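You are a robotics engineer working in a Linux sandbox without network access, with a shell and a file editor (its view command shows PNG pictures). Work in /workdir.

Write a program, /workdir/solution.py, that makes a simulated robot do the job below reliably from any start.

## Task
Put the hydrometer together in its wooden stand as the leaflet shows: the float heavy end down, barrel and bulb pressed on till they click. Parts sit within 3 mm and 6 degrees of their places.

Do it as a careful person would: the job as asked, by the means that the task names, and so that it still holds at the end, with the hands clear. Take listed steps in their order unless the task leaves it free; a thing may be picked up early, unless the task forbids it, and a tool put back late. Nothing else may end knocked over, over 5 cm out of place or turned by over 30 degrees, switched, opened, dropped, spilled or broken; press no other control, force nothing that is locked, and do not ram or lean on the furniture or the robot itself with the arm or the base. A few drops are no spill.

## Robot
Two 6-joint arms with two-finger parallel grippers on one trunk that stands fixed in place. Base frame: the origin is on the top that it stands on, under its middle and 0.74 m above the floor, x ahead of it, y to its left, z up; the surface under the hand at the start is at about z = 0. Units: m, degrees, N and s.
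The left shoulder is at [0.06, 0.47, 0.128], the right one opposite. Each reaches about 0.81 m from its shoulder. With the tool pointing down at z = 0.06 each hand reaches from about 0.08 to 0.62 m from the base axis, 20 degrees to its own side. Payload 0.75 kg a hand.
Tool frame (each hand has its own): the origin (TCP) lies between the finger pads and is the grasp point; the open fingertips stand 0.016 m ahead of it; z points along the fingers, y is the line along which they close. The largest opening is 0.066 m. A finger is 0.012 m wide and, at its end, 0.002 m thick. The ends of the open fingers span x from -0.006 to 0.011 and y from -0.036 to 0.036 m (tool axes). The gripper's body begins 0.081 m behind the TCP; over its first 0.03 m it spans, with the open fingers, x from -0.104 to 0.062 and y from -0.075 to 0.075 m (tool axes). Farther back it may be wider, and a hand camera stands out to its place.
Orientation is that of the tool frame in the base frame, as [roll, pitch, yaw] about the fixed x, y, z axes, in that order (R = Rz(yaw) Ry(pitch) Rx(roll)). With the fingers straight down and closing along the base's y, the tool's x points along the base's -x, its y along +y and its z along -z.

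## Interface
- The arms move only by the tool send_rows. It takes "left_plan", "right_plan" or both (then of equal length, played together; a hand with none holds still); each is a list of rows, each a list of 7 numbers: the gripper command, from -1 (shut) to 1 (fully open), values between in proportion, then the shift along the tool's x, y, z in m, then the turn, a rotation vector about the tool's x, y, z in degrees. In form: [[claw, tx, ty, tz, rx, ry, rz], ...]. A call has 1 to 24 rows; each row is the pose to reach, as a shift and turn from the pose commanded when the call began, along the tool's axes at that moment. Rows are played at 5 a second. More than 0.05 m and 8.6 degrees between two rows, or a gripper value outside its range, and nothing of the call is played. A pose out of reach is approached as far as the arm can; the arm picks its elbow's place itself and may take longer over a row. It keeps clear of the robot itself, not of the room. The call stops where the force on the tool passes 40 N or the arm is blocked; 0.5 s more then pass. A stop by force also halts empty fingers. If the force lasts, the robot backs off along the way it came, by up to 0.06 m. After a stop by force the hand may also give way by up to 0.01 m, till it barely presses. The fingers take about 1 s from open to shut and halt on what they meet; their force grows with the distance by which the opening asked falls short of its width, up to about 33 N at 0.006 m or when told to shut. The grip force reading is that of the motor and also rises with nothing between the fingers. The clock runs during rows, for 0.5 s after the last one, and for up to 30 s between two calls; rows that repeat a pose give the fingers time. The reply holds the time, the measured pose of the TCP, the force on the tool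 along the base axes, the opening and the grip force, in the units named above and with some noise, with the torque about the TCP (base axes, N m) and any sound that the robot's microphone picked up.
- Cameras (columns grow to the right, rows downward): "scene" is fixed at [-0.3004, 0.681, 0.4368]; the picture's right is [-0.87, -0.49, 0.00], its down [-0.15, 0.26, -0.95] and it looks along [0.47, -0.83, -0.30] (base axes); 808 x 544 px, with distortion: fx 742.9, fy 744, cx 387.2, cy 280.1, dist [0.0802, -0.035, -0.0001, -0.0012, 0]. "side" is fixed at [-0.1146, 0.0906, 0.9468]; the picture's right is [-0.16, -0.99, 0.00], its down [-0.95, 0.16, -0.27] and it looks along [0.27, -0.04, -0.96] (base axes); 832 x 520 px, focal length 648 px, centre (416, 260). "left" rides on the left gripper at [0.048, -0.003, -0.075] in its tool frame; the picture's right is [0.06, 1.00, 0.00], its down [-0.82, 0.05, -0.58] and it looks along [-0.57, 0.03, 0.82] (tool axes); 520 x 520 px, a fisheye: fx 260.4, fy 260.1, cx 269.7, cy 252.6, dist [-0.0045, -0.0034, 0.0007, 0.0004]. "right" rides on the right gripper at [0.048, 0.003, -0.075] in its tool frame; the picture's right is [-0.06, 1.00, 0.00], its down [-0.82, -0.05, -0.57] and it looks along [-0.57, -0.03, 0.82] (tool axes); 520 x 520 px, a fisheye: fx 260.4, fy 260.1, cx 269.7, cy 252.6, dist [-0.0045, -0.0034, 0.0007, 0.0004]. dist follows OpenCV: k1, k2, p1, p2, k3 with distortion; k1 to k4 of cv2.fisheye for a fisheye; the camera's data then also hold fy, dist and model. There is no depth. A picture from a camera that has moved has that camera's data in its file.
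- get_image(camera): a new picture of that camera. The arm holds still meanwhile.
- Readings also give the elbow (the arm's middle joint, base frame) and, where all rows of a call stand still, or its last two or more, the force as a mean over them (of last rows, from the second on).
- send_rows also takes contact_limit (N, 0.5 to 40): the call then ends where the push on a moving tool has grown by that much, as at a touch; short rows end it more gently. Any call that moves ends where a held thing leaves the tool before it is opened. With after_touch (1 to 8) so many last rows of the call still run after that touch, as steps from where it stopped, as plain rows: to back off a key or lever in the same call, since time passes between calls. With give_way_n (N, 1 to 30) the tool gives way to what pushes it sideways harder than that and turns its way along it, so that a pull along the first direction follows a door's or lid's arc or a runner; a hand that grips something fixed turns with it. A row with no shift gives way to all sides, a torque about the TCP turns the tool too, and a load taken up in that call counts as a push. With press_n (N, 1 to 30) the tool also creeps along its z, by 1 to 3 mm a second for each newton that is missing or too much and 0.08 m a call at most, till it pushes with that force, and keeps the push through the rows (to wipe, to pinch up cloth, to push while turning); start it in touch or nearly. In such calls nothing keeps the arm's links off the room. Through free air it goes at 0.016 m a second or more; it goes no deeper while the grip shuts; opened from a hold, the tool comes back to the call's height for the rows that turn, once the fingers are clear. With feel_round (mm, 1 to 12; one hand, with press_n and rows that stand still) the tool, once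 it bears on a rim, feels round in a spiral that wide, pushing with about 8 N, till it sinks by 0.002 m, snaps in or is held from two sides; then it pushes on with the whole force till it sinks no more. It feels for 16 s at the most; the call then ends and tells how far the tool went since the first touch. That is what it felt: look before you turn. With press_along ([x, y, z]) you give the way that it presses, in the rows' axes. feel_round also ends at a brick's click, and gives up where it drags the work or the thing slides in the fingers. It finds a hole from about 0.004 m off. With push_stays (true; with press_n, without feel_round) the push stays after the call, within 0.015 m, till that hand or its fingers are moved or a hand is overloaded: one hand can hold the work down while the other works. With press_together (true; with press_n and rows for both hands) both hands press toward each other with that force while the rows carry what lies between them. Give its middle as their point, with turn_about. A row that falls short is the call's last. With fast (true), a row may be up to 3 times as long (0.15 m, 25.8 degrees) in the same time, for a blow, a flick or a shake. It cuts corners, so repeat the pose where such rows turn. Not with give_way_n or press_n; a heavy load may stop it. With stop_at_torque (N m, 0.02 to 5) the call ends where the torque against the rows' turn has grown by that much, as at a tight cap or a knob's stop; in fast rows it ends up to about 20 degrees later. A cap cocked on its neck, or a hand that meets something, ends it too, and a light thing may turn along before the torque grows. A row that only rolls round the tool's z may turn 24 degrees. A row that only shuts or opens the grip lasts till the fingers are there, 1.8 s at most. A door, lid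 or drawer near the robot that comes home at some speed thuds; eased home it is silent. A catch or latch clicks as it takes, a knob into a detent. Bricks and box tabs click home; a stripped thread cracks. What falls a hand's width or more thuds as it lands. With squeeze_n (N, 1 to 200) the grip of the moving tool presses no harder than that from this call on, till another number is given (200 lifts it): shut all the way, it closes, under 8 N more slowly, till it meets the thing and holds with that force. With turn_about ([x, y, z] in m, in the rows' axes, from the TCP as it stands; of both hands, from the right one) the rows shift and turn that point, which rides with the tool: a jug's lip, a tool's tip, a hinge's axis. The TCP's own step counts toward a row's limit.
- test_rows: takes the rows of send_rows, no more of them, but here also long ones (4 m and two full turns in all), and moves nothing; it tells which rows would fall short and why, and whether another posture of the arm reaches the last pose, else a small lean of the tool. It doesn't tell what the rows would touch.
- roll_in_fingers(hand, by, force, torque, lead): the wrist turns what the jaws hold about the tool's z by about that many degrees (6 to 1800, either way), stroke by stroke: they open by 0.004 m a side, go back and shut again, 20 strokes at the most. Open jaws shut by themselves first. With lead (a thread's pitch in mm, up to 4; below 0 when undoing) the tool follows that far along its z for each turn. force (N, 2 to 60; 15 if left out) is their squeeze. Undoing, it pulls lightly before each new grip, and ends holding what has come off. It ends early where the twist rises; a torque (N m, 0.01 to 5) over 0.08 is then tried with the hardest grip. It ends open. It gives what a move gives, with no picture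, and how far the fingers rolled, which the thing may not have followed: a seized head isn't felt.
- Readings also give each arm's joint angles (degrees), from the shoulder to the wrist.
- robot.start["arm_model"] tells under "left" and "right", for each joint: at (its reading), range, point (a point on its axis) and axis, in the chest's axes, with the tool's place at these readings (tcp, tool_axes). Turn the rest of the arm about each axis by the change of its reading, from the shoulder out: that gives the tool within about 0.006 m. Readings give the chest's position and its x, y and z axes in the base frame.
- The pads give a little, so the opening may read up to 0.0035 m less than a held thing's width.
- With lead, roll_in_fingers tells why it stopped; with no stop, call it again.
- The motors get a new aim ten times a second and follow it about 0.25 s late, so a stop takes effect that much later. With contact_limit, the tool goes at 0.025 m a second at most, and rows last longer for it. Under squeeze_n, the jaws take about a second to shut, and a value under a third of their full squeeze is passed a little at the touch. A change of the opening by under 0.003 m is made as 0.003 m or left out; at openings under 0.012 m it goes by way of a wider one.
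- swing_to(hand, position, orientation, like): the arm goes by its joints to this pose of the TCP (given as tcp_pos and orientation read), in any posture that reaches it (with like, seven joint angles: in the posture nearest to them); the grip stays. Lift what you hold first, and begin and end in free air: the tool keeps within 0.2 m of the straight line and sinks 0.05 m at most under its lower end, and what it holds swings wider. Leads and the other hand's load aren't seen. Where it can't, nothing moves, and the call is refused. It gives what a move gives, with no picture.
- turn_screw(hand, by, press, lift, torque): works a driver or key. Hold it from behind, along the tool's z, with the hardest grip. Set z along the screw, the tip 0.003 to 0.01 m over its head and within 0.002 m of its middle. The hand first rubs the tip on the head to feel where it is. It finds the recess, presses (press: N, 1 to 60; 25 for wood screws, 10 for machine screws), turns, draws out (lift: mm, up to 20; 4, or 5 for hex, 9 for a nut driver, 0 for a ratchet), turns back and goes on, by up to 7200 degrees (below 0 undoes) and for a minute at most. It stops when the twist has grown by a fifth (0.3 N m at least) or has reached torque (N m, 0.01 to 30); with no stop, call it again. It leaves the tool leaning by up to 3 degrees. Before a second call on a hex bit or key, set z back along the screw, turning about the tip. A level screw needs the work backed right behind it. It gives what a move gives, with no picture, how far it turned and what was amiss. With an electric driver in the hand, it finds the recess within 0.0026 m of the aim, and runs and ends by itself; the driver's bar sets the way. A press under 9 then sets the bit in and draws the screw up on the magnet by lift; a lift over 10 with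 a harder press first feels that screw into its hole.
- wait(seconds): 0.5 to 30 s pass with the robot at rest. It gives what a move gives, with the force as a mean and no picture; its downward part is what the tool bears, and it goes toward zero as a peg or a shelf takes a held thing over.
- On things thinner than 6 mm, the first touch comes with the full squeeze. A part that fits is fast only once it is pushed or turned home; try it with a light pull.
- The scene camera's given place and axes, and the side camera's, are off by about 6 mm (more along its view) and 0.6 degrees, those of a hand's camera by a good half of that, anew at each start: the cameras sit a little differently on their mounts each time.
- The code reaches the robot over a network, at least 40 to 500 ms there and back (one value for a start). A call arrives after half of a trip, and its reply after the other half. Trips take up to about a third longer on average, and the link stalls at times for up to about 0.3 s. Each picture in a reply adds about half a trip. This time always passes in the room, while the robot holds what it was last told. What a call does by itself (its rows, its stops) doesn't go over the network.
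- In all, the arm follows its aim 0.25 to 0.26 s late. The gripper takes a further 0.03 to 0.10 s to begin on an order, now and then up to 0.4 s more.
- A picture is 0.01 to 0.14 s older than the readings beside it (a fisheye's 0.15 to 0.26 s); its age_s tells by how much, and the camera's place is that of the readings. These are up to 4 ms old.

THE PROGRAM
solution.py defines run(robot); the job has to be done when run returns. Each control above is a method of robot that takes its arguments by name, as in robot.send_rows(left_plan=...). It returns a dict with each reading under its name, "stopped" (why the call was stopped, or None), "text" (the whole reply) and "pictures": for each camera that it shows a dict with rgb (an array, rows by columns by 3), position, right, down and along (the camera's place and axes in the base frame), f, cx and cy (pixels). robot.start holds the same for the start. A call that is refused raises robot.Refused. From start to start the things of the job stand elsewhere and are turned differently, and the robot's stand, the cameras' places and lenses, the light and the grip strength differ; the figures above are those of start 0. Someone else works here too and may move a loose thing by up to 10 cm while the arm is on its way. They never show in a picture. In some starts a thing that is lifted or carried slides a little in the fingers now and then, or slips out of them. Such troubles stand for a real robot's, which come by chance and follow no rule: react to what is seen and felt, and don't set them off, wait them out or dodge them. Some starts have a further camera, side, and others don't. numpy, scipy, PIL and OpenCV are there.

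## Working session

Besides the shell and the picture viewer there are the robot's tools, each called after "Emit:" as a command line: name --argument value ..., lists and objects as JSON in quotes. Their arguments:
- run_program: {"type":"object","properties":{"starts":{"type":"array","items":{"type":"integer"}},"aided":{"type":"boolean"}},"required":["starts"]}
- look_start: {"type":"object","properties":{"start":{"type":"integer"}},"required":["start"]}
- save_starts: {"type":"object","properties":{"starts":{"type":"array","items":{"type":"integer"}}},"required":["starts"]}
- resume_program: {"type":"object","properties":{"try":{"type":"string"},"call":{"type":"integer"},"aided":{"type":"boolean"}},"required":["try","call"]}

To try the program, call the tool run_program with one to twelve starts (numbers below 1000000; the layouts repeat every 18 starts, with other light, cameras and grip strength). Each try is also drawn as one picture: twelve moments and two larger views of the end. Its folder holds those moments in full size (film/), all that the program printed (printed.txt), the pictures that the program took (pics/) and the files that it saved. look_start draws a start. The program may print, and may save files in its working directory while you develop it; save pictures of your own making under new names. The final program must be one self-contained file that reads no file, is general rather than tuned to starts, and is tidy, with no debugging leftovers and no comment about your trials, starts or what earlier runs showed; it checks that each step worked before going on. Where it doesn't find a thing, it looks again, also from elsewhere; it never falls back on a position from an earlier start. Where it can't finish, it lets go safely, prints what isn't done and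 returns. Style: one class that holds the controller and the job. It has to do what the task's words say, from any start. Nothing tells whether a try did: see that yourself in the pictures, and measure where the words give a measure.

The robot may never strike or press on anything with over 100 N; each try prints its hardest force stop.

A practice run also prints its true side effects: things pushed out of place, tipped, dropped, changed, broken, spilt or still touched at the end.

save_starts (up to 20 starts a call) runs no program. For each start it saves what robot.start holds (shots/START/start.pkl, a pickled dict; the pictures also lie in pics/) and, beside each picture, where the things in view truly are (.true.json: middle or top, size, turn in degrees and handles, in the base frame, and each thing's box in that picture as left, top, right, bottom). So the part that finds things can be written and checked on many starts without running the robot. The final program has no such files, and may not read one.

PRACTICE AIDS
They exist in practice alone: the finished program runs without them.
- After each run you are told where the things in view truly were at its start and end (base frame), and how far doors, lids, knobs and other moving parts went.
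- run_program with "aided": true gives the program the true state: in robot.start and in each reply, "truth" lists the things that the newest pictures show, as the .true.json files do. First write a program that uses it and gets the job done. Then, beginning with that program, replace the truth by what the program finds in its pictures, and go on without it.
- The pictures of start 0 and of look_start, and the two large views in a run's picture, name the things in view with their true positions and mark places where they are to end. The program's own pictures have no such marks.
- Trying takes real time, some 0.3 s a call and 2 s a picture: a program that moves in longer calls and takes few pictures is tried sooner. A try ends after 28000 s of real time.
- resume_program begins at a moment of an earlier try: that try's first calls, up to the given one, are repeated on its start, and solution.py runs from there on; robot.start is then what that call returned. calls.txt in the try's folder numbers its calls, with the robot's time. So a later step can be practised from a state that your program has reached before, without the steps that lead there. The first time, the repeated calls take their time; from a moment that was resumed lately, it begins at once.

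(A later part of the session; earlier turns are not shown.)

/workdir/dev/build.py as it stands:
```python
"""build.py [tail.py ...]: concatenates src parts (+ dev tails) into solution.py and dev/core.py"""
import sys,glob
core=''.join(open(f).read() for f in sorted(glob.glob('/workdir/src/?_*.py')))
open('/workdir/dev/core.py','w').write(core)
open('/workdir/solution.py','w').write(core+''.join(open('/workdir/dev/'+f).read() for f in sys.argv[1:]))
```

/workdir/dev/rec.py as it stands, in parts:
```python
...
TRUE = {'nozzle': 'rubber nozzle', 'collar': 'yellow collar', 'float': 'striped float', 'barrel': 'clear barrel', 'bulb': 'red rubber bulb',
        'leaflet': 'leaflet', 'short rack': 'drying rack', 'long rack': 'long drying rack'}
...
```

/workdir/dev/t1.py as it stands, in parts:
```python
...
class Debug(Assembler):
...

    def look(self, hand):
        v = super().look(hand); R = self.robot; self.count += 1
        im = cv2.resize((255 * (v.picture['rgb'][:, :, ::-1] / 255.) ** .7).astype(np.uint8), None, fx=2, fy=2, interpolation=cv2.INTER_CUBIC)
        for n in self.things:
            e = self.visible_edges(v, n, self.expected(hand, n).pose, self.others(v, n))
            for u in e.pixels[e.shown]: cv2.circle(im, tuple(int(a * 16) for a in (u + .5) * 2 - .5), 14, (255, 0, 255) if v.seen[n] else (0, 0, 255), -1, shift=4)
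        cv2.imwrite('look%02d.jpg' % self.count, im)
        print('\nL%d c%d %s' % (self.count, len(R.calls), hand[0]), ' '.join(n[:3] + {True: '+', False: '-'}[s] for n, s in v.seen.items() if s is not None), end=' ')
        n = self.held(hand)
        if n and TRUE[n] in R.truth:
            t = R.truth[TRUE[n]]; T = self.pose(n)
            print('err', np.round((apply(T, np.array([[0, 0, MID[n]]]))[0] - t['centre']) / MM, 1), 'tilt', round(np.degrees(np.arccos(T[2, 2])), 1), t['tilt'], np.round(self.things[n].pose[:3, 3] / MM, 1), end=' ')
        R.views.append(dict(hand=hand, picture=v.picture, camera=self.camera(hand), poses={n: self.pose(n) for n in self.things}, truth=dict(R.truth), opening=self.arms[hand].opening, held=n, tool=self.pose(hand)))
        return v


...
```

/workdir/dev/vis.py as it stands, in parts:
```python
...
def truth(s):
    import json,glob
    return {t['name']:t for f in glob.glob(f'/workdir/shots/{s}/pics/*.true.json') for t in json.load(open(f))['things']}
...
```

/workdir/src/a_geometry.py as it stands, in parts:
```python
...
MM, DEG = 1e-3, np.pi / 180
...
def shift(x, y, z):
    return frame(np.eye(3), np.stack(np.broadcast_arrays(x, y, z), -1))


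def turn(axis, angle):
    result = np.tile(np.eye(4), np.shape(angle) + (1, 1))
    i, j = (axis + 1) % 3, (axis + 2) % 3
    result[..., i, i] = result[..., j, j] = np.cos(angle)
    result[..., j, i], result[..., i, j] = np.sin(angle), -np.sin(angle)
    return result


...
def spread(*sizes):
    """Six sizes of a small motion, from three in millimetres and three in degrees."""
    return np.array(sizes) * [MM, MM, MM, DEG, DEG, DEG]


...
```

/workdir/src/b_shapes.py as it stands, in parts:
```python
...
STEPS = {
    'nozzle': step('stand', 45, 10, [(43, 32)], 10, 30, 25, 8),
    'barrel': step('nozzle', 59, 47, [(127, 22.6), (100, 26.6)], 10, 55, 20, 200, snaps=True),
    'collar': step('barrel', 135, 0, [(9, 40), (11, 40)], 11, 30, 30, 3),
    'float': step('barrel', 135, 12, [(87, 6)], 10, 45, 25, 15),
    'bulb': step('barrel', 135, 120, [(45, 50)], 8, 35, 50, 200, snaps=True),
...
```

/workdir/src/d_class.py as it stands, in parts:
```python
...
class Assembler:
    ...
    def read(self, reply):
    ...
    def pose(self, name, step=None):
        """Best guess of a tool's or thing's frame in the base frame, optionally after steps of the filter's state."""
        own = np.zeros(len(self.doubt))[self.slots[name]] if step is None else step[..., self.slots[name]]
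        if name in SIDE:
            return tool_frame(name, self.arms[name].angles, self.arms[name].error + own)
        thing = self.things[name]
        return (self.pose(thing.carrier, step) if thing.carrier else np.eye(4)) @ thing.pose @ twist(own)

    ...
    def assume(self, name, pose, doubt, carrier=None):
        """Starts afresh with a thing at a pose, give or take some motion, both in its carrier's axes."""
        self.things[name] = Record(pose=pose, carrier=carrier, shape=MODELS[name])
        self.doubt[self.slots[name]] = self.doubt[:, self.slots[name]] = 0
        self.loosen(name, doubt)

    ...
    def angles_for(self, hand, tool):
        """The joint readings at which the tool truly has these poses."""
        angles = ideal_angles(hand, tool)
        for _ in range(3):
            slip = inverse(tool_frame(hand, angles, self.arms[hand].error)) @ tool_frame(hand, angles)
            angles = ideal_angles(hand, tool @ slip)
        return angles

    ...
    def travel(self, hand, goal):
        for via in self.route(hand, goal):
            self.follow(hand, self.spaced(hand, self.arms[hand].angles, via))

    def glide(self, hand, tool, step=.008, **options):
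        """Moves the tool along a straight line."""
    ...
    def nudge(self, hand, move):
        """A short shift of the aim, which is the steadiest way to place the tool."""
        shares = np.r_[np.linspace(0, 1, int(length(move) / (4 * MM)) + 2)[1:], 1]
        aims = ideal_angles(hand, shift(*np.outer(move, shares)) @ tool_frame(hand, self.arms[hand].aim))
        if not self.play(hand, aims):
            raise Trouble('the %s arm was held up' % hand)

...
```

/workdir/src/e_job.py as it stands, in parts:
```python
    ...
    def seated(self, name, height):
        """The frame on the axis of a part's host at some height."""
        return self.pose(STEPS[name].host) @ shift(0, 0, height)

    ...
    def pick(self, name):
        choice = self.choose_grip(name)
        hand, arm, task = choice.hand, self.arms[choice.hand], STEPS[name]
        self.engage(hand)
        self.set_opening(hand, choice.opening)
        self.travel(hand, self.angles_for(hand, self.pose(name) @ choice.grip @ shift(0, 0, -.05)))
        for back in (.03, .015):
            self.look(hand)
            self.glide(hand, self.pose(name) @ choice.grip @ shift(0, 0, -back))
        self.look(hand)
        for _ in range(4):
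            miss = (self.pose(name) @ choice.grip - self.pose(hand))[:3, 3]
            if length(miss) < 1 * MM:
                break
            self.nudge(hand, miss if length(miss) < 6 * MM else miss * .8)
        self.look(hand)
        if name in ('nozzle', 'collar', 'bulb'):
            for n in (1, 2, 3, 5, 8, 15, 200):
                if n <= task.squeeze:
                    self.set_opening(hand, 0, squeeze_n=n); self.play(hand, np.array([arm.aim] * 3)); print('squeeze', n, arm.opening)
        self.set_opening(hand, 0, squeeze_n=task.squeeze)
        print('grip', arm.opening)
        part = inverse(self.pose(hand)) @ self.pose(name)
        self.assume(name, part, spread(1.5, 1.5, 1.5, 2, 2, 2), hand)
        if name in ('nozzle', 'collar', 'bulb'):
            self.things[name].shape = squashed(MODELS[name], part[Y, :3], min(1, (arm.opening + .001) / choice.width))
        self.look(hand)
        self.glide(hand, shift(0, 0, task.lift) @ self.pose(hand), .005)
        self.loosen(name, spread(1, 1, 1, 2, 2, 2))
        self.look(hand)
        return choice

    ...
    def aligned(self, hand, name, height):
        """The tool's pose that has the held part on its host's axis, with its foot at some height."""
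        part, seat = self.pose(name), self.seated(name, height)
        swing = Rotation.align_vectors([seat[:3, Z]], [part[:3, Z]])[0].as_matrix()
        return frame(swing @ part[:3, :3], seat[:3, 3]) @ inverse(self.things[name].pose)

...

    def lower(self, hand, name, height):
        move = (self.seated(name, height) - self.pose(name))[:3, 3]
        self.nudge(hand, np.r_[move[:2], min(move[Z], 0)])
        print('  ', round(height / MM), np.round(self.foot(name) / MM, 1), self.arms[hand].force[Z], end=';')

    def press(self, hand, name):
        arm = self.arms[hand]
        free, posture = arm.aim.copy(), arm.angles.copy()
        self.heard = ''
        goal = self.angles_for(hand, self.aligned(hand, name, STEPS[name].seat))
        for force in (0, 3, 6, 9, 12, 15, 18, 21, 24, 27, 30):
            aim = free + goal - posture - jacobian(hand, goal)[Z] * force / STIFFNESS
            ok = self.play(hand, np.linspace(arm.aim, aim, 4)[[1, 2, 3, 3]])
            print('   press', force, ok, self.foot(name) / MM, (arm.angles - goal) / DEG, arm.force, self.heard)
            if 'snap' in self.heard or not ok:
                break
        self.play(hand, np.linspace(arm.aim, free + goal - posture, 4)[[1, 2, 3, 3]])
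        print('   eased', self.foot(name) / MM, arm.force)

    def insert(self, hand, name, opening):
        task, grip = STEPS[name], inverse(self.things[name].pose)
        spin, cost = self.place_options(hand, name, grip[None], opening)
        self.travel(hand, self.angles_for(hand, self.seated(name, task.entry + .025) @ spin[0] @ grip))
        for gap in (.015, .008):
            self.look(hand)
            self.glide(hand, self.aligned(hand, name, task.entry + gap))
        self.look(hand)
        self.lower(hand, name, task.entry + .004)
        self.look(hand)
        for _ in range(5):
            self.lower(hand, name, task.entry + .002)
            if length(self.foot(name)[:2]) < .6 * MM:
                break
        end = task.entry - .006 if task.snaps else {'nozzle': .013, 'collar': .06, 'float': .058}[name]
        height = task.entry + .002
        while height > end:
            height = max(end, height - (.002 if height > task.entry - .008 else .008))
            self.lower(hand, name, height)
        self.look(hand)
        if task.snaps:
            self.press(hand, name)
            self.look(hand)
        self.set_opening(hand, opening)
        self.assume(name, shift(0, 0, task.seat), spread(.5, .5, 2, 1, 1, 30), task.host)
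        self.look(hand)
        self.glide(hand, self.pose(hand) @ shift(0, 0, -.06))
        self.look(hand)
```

Emit:
run_program --starts '[9]' --aided true

```text
start 9: the program ran to its end; ended at 227 s after 164 calls; force stops 1, the hardest at 40 N; side effects: hy barrel is still touched; picture: runs/017_start9/film.png
truly, at the start (base frame, m): rubber nozzle middle [0.094, -0.006, 0.03], turned 114.0 degrees; yellow collar middle [0.258, -0.086, 0.007], turned 165.0 degrees; striped float middle [0.128, -0.109, 0.056], turned -98.0 degrees; clear barrel middle [0.146, 0.241, 0.076], turned -115.0 degrees; red rubber bulb middle [0.232, -0.3, 0.023], turned -174.0 degrees; leaflet middle [0.445, 0.012, 0.133], turned -100.0 degrees; drying rack middle [0.127, 0.2, 0.025], turned -115.0 degrees; long drying rack middle [0.116, -0.193, 0.02], turned -98.0 degrees
truly, at the end (base frame, m): rubber nozzle middle [0.18, 0.021, 0.04], turned 177.0 degrees; yellow collar middle [0.29, -0.003, 0.007], turned 160.0 degrees; striped float middle [0.128, -0.109, 0.056], turned -98.0 degrees; clear barrel middle [0.181, 0.022, 0.125], turned -1.0 degrees; red rubber bulb middle [0.232, -0.3, 0.023], turned -174.0 degrees; drying rack middle [0.127, 0.2, 0.025], turned -115.0 degrees; leaflet middle [0.445, 0.012, 0.133], turned -100.0 degrees; long drying rack middle [0.116, -0.193, 0.02], turned -98.0 degrees
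rue [ 4.53  1.86 59.24] [ 0.29 -1.5   0.2  -0.42 -0.79 -0.43] [-0.9  4.4 20.3] 
   press 9 True [ 4.27  1.88 59.  ] [ 0.28 -1.46  0.17 -0.36 -0.73 -0.52] [-0.1  0.9 24.9] 
  !! call 110 t 155.7 None [('heard', 'snap')]
   press 12 True [-0.5   0.1  47.07] [ 0.2  -0.39  0.58 -0.22 -0.51 -0.56] [ 0.   0.1 21. ] snap
   eased [-0.71 -0.29 47.03] [-0.7  2.6  7.5]

L29 c112 l sta+ lon+ noz+ bar+ col+ bul+ err [-0.4  0.8  1.6] tilt 0.5 1 [ 46.9   0.1 127.8] 
L30 c114 l sta+ lon+ noz+ bar+ col+ flo+ bul+ 
L31 c116 l sta+ lon+ noz+ bar+ col+ flo+ bul+ ===== collar

L32 c122 r sta+ sho+ lon+ noz+ bar+ col- 
L33 c124 r sta+ sho+ noz+ bar+ col- 
L34 c126 r sta+ sho+ noz+ bar+ col- 
L35 c131 r sta+ sho+ noz+ bar+ col- squeeze 1 0.0
squeeze 2 0.0
squeeze 3 0.0
grip 0.0

L36 c139 r col- err [-33.3 -84.9   1.3] tilt 0.5 0 [ 7.4 -0.4 18.9] 
L37 c141 r lon+ col- err [-35.7 -87.3  29.9] tilt 0.6 0 [ 7.4 -0.4 18.9] 
L38 c144 r sta+ sho+ lon+ noz+ bar+ col- err [-110.7   21.6  221.9] tilt 0.3 0 [ 7.4 -0.4 18.9] 
L39 c146 r sta+ sho+ lon+ noz+ bar+ col- err [-109.9   22.7  207.9] tilt 0.1 0 [ 7.4 -0.4 18.9] 
L40 c148 r sta+ sho+ lon+ noz+ bar+ col- err [-111.    22.6  198.1] tilt 0.4 0 [ 7.4 -0.4 18.9]    139 [ -0.5  -0.4 139. ] 3.3;
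L41 c150 r sta+ sho+ lon+ noz+ bar+ col- err [-111.1   22.3  197.9] tilt 0.4 0 [ 7.4 -0.4 18.9]    137 [ -0.4   1.6 138.7] 2.1;   137 [  0.2   1.3 134.3] 2.9;   137 [  1.1   1.2 134.1] 2.1;   137 [  0.6   0.  134.6] 1.3;   137 [  0.3  -1.  135. ] -2.5;   135 [  0.3  -1.  135.2] -2.3;   133 [  0.1  -1.2 135.7] -1.0;   131 [ -1.1  -0.3 132.6] 0.9;   129 [ -0.9   0.  128.5] 4.9;   127 [ -0.3  -0.3 128.6] 5.7;   119 [ -0.2   0.9 125.9] 4.5;   111 [ -1.2   1.1 125.4] 16.8;   103 [ -5.    2.7 125.4] 35.2;  !! call 164 t 227.0 stopped in row 3 (right hand): the force on the tool passed its limit at 40 N (the readings are from after the stop); the commanded pose is now the measured one []
Traceback (most recent call last):
  File "solution.py", line 1113, in run
    c = A.pick(n); A.insert(c.hand, n, c.opening)
                   ~~~~~~~~^^^^^^^^^^^^^^^^^^^^^^
  File "solution.py", line 1032, in insert
    self.lower(hand, name, height)
    ~~~~~~~~~~^^^^^^^^^^^^^^^^^^^^
  File "solution.py", line 997, in lower
    self.nudge(hand, np.r_[move[:2], min(move[Z], 0)])
    ~~~~~~~~~~^^^^^^^^^^^^^^^^^^^^^^^^^^^^^^^^^^^^^^^^
  File "solution.py", line 835, in nudge
    raise Trouble('the %s arm was held up' % hand)
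<run_path>.Trouble: the right arm was held up
```

```bash
cd /workdir; head -c 7000 runs/017_start9/printed.txt
```

```text
L1 c9 l sta+ sho+ lon+ noz+ bar+ col+ flo+ bul+ 
L2 c11 l sta+ sho+ lon+ noz+ col+ flo+ bul+ 
L3 c15 r sta+ sho+ lon+ noz+ bar+ col+ flo+ bul+ 
L4 c17 r sta+ sho+ lon+ noz+ bar+ col+ ===== nozzle

L5 c22 l lon+ noz+ 
L6 c24 l lon+ noz+ 
L7 c26 l lon+ noz+ 
L8 c29 l lon+ noz+ squeeze 1 0.0302
squeeze 2 0.0289
squeeze 3 0.0289
squeeze 5 0.0278
squeeze 8 0.0259
grip 0.0259

L9 c41 l lon+ noz+ err [0.  0.  0.9] tilt 0.9 0 [26.1  0.4 41.8] 
L10 c43 l lon+ noz+ err [ 0.3 -0.   2.1] tilt 0.9 0 [26.1  0.4 41.5] 
L11 c46 l sta+ lon+ noz+ col+ flo+ err [0.4 0.8 1.2] tilt 0.4 1 [26.1  0.4 41.8] 
L12 c48 l sta+ lon+ noz+ col+ flo+ err [-0.2  0.1  1.4] tilt 0.2 1 [26.   0.4 41.9] 
L13 c50 l sta+ lon+ noz+ col+ flo+ bul+ err [0.6 0.7 0.9] tilt 0.2 1 [26.1  0.4 41.9]    49 [-0.8 -0.6 49.1] 3.1;
L14 c52 l sta+ lon+ noz+ col+ flo+ bul+ err [-0.3  0.9  1.2] tilt 0.1 1 [26.1  0.4 42. ]    47 [-0.3 -0.6 46.9] 2.4;   47 [-0.4 -0.8 46.6] 1.7;   47 [-0.5 -1.  45.2] 1.4;   47 [-0.7 -1.6 44.8] 0.0;   47 [-1.7 -0.1 43.1] -0.1;   45 [ 0.5  0.9 43. ] -0.5;   43 [ 0.7  0.9 43.1] 0.2;   41 [ 1.   0.7 43.2] 2.2;   39 [ 1.9  1.1 41.1] 3.6;   37 [-0.7  0.5 35.5] 2.8;   29 [-0.8  0.5 29.8] 2.3;   21 [ 0.1  0.5 22. ] 4.2;   13 [ 0.2 -0.1 14.8] 7.8;
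L15 c66 l sta+ noz+ col+ flo+ bul+ err [-0.2  0.6  1.1] tilt 0.2 1 [26.1  0.4 42. ] 
L16 c68 l sta+ lon+ noz+ flo+ bul+ 
L17 c70 l sta+ lon+ noz+ col+ flo+ bul+ ===== barrel

L18 c75 l sho+ bar+ 
L19 c77 l sho+ bar+ 
L20 c79 l sho+ bar+ 
L21 c82 l sho+ bar+ grip 0.0216

L22 c84 l sho+ bar+ err [ 1.  -0.4  1.2] tilt 2.4 3 [ 46.8   0.  127.7] 
L23 c86 l sho+ bar+ err [ 1.3 -0.5  1.4] tilt 2.1 3 [ 46.4   0.1 127.5] 
L24 c89 l sta+ lon+ noz+ bar+ col+ err [-0.1  0.1  1.4] tilt 0.2 0 [ 46.8   0.1 127.6] 
L25 c91 l sta+ lon+ noz+ bar+ col+ err [0.2 0.5 1.3] tilt 0.2 0 [ 46.9   0.1 127.7] 
L26 c93 l sta+ lon+ noz+ bar+ col+ err [-0.6  0.   2.1] tilt 0.2 0 [ 46.9   0.1 127.7]    63 [ 0.3 -0.7 64.8] 2.4;
L27 c95 l sta+ lon+ noz+ bar+ col+ err [0.2 0.5 1.7] tilt 0.5 1 [ 46.9   0.1 127.8]    61 [ 0.8  0.1 62.2] 1.4;   61 [-0.9 -0.4 59. ] 1.5;   61 [-0.9 -0.4 59. ] -0.4;   61 [-0.9 -0.4 59.2] -0.6;   61 [-0.8 -0.4 59.4] -2.3;   59 [-0.4 -0.3 60.1] -2.4;   57 [ 1.4  0.4 60.4] -0.4;   55 [ 5.9  1.  59.4] 8.6;   53 [ 3.6  1.1 59.6] 11.8;
L28 c105 l sta+ lon+ noz+ bar+ col+ err [0.1 0.2 1.2] tilt 2.8 3 [ 47.    0.1 127.8]    press 0 True [ 4.48  1.7  59.27] [ 0.29 -1.63  0.4  -0.45 -0.97 -0.48] [-0.8  4.6 14.5] 
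   press 3 True [ 4.24  1.71 59.22] [ 0.26 -1.6   0.35 -0.36 -0.88 -0.56] [-2.1  3.4 18.4] 
   press 6 True [ 4.53  1.86 59.24] [ 0.29 -1.5   0.2  -0.42 -0.79 -0.43] [-0.9  4.4 20.3] 
   press 9 True [ 4.27  1.88 59.  ] [ 0.28 -1.46  0.17 -0.36 -0.73 -0.52] [-0.1  0.9 24.9] 
  !! call 110 t 155.7 None [('heard', 'snap')]
   press 12 True [-0.5   0.1  47.07] [ 0.2  -0.39  0.58 -0.22 -0.51 -0.56] [ 0.   0.1 21. ] snap
   eased [-0.71 -0.29 47.03] [-0.7  2.6  7.5]

L29 c112 l sta+ lon+ noz+ bar+ col+ bul+ err [-0.4  0.8  1.6] tilt 0.5 1 [ 46.9   0.1 127.8] 
L30 c114 l sta+ lon+ noz+ bar+ col+ flo+ bul+ 
L31 c116 l sta+ lon+ noz+ bar+ col+ flo+ bul+ ===== collar

L32 c122 r sta+ sho+ lon+ noz+ bar+ col- 
L33 c124 r sta+ sho+ noz+ bar+ col- 
L34 c126 r sta+ sho+ noz+ bar+ col- 
L35 c131 r sta+ sho+ noz+ bar+ col- squeeze 1 0.0
squeeze 2 0.0
squeeze 3 0.0
grip 0.0

L36 c139 r col- err [-33.3 -84.9   1.3] tilt 0.5 0 [ 7.4 -0.4 18.9] 
L37 c141 r lon+ col- err [-35.7 -87.3  29.9] tilt 0.6 0 [ 7.4 -0.4 18.9] 
L38 c144 r sta+ sho+ lon+ noz+ bar+ col- err [-110.7   21.6  221.9] tilt 0.3 0 [ 7.4 -0.4 18.9] 
L39 c146 r sta+ sho+ lon+ noz+ bar+ col- err [-109.9   22.7  207.9] tilt 0.1 0 [ 7.4 -0.4 18.9] 
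L40 c148 r sta+ sho+ lon+ noz+ bar+ col- err [-111.    22.6  198.1] tilt 0.4 0 [ 7.4 -0.4 18.9]    139 [ -0.5  -0.4 139. ] 3.3;
L41 c150 r sta+ sho+ lon+ noz+ bar+ col- err [-111.1   22.3  197.9] tilt 0.4 0 [ 7.4 -0.4 18.9]    137 [ -0.4   1.6 138.7] 2.1;   137 [  0.2   1.3 134.3] 2.9;   137 [  1.1   1.2 134.1] 2.1;   137 [  0.6   0.  134.6] 1.3;   137 [  0.3  -1.  135. ] -2.5;   135 [  0.3  -1.  135.2] -2.3;   133 [  0.1  -1.2 135.7] -1.0;   131 [ -1.1  -0.3 132.6] 0.9;   129 [ -0.9   0.  128.5] 4.9;   127 [ -0.3  -0.3 128.6] 5.7;   119 [ -0.2   0.9 125.9] 4.5;   111 [ -1.2   1.1 125.4] 16.8;   103 [ -5.    2.7 125.4] 35.2;  !! call 164 t 227.0 stopped in row 3 (right hand): the force on the tool passed its limit at 40 N (the readings are from after the stop); the commanded pose is now the measured one []
Traceback (most recent call last):
  File "solution.py", line 1113, in run
    c = A.pick(n); A.insert(c.hand, n, c.opening)
                   ~~~~~~~~^^^^^^^^^^^^^^^^^^^^^^
  File "solution.py", line 1032, in insert
    self.lower(hand, name, height)
    ~~~~~~~~~~^^^^^^^^^^^^^^^^^^^^
  File "solution.py", line 997, in lower
    self.nudge(hand, np.r_[move[:2], min(move[Z], 0)])
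    ~~~~~~~~~~^^^^^^^^^^^^^^^^^^^^^^^^^^^^^^^^^^^^^^^^
  File "solution.py", line 835, in nudge
    raise Trouble('the %s arm was held up' % hand)
<run_path>.Trouble: the right arm was held up
```

```bash
cd /workdir
python - <<'E'
s=open('src/e_job.py').read()
a=s.index("    def lower(self"); b=s.index("    def press(self")
s=s[:a]+'''    def lower(self, hand, name, end, offset=(0, 0)):
        """Lowers the held part step by step, keeping its foot on the host's axis. False if it meets something."""
        behind, foot = 0, self.foot(name)
        while foot[Z] > end:
            drop = 2 * MM if abs(foot[Z] - STEPS[name].entry) < 9 * MM or foot[Z] < end + 6 * MM else 6 * MM
            self.nudge(hand, self.seated(name, 0)[:3, :3] @ np.r_[offset - foot[:2], -drop])
            before, foot = foot, self.foot(name)
            behind = max(0, behind + drop - before[Z] + foot[Z])
            print('(%.1f %.1f %.1f b%.1f f%.0f)' % (*foot / MM, behind / MM, self.arms[hand].force[Z]), end='')
            if behind > 5 * MM:
                return False
        return True

'''+s[b:]
a=s.index("        for gap in (.015, .008):"); b=s.index("        self.look(hand)\n        if task.snaps")
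s=s[:a]+'''        self.look(hand)
        self.glide(hand, self.aligned(hand, name, task.entry + .02))
        for offset in self.offsets(name):
            print('\\nOFFSET', offset, end='')
            self.glide(hand, self.aligned(hand, name, task.entry + .02))
            self.glide(hand, self.aligned(hand, name, task.entry + .01))
            self.look(hand)
            self.lower(hand, name, task.entry + .006, np.array(offset) * MM)
            self.look(hand)
            print(self.lower(hand, name, task.entry - .005, np.array(offset) * MM))
            if offset != (0, 0):
                self.glide(hand, shift(0, 0, .012) @ self.pose(hand))
        if not task.snaps:
            print(self.lower(hand, name, {'nozzle': .014, 'collar': .07, 'float': .06}[name]))
'''+s[b:]
s=s.replace('''        self.travel(hand, self.angles_for(hand, self.pose(name) @ choice.grip @ shift(0, 0, -.05)))
''','''        self.travel(hand, self.angles_for(hand, self.pose(name) @ choice.grip @ shift(0, 0, -.05)))
        if not self.look(hand).seen[name]:
            self.find(name)
            return self.pick(name)
''')
s=s.replace("        for back in (.03, .015):\n            self.look(hand)\n            self.glide(hand, self.pose(name) @ choice.grip @ shift(0, 0, -back))\n        self.look(hand)\n","        self.glide(hand, self.pose(name) @ choice.grip @ shift(0, 0, -.02))\n        self.look(hand)\n")
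s=s.replace("        self.look(hand)\n        self.glide(hand, shift(0, 0, task.lift)","        self.glide(hand, shift(0, 0, task.lift)")
open('src/e_job.py','w').write(s)
s=open('dev/t1.py').read()
s=s.replace('''    def look(self, hand):''','''    def offsets(self, n):
        return {'barrel': [(1, 0), (-1, 0), (0, 1), (0, -1), (2, 0), (-2, 0), (0, 2), (0, -2)], 'bulb': [(1, 0), (-1, 0), (0, 1), (0, -1), (2, 0), (-2, 0), (0, 2), (0, -2)]}.get(n, []) + [(0, 0)]

    def find(self, n):
        self.robot.get_image(camera='side'); self.robot.get_image(camera='scene')
        t = self.robot.truth[TRUE[n]]; c = t['centre']; print('FIND', n, t)
        self.tries = getattr(self, 'tries', 0) + 1; assert self.tries < 5
        T = shift(c[0], c[1], max(0, t['foot_top_z'][0])) @ turn(Z, (t['yaw'] + 30 * (n == 'collar')) * DEG)
        if n == 'bulb': T = shift(*c) @ turn(Z, t['yaw'] * DEG) @ turn(Y, -78 * DEG) @ shift(0, 0, -.036)
        self.assume(n, T, spread(2, 2, 1, 1, 1, 15))

    def look(self, hand):''')
open('dev/t1.py','w').write(s)
E
python dev/build.py rec.py t1.py
```

```text
(no output)
```

Emit:
run_program --starts '[9]' --aided true

```text
start 9: the program ran to its end; ended at 590 s after 484 calls; force stops 0; side effects: none; picture: runs/018_start9/film.png
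truly, at the start (base frame, m): rubber nozzle middle [0.094, -0.006, 0.03], turned 114.0 degrees; yellow collar middle [0.258, -0.086, 0.007], turned 165.0 degrees; striped float middle [0.128, -0.109, 0.056], turned -98.0 degrees; clear barrel middle [0.146, 0.241, 0.076], turned -115.0 degrees; red rubber bulb middle [0.232, -0.3, 0.023], turned -174.0 degrees; leaflet middle [0.445, 0.012, 0.133], turned -100.0 degrees; drying rack middle [0.127, 0.2, 0.025], turned -115.0 degrees; long drying rack middle [0.116, -0.193, 0.02], turned -98.0 degrees
truly, at the end (base frame, m): rubber nozzle middle [0.18, 0.02, 0.04], turned 178.0 degrees; yellow collar middle [0.181, 0.019, 0.064], turned 170.0 degrees; striped float middle [0.183, 0.02, 0.117], turned -103.0 degrees; clear barrel middle [0.183, 0.021, 0.125], turned 20.0 degrees; red rubber bulb middle [0.179, 0.01, 0.222], turned -97.0 degrees; long drying rack middle [0.116, -0.194, 0.02], turned -98.0 degrees; leaflet middle [0.445, 0.012, 0.133], turned -100.0 degrees; drying rack middle [0.126, 0.2, 0.025], turned -115.0 degrees
4  0.9  2. ] tilt 1.3 2 [37. -0. 34.] (-3.1 0.6 139.0 b0.1 f3)(-1.9 0.2 135.2 b0.0 f2)(-2.8 0.4 135.1 b1.9 f5)(-3.4 0.7 134.8 b3.6 f7)(-2.1 0.7 134.7 b5.5 f9)False

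OFFSET (0, 2)
L79 c432 r sho+ bar+ bul- err [0.3 1.3 1.6] tilt 1.2 2 [37. -0. 34.] (0.5 2.3 140.4 b0.0 f-2)
L80 c434 r sho+ bar+ bul- err [-0.2  0.7  1.5] tilt 1.2 2 [37. -0. 34.] (-0.5 2.6 137.5 b0.0 f-0)(-1.2 3.4 138.3 b2.8 f2)(-1.5 2.7 135.8 b2.4 f2)(-2.1 2.5 134.9 b3.4 f6)(-0.6 1.5 134.8 b5.3 f7)False

OFFSET (0, -2)
L81 c443 r sho+ bar+ bul- err [0.  0.7 1.7] tilt 0.9 1 [37. -0. 34.] (-1.1 -2.4 145.0 b0.5 f3)(-0.5 -1.7 142.7 b0.2 f4)(0.4 -2.2 138.7 b0.0 f2)
L82 c447 r sho+ bar+ bul- err [0.1 0.5 1.8] tilt 0.8 1 [37. -0. 34.] (0.2 -2.3 138.4 b0.8 f2)(-0.7 -1.6 136.8 b1.3 f3)(-0.8 -1.6 134.9 b1.4 f4)(-1.6 -1.5 134.7 b3.2 f7)(-1.2 -1.5 134.8 b5.2 f9)False

OFFSET (0, 0)
L83 c456 r sho+ bar+ bul- err [0.7 0.5 0.9] tilt 1.0 1 [37. -0. 34.] (0.0 1.1 143.3 b0.0 f3)(0.7 1.0 141.8 b0.5 f3)(-0.4 -0.1 140.2 b0.8 f2)
L84 c460 r sho+ bar+ bul- err [0.9 0.2 1. ] tilt 1.1 1 [37. -0. 34.] (0.2 -0.5 137.1 b0.0 f3)(-0.9 -0.1 134.8 b0.0 f3)(-1.5 0.0 134.4 b1.6 f5)(-1.8 0.7 134.3 b3.5 f7)(-0.2 0.8 134.6 b5.8 f8)False

L85 c466 r sho+ bar+ bul- err [0.2 0.8 1.1] tilt 1.9 1 [37. -0. 34.]    press 0 True [ -1.78   1.56 134.2 ] [-0.25 -1.02 -0.57  0.81 -0.04 -0.81] [-1.3 -1.9 14. ] 
   press 3 True [ -1.87   1.7  134.18] [-0.19 -1.02 -0.57  0.53 -0.13 -0.59] [-0.1 -1.1 16.8] 
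   press 6 True [ -1.63   2.53 133.58] [-0.19 -0.97 -0.59  0.11 -0.15 -0.34] [ 0.6 -0.3 19.9] 
   press 9 True [ -0.36   0.86 125.73] [-0.25 -0.48 -0.11  0.85  0.04 -0.9 ] [-0.1 -1.1 18.9] 
   press 12 True [ -0.5    0.92 125.42] [-0.26 -0.45 -0.06  1.   -0.04 -1.11] [-1.3 -4.5 22.3] 
   press 15 True [  0.07   0.03 124.76] [-0.26 -0.47  0.02  1.16  0.13 -1.2 ] [-0.8 -2.1 26. ] 
   press 18 True [  0.63  -2.31 121.69] [-0.07 -0.29  0.12  1.    0.37 -0.62] [-1.6 -3.5 27.2] 
   press 21 True [  0.95  -3.69 119.75] [ 0.14 -0.2   0.23  0.62  0.38 -0.32] [-1.9 -2.8 27.3] 
   press 24 True [  1.13  -3.88 118.69] [ 0.13 -0.15  0.36  0.84  0.33 -0.62] [-0.9 -3.4 32.9] 
   press 27 True [  4.16  -0.52 109.16] [-0.15  0.43  0.86  0.25  0.37 -1.4 ] [-1.6 -5.4 29.6] 
   press 30 True [  4.07  -1.23 108.3 ] [-0.    0.49  0.89 -0.19  0.26 -0.32] [-1.6 -4.8 30.2] 
   eased [  3.83  -3.46 108.86] [-1.2 -3.9 -0.8]

L86 c479 r sho+ bar- bul- err [ -2.4   4.6 -17.2] tilt 2.0 23 [37. -0. 34.] 
L87 c481 r sho+ bar- bul- 
L88 c483 r sta+ sho+ lea+ bar- col+ bul-
```

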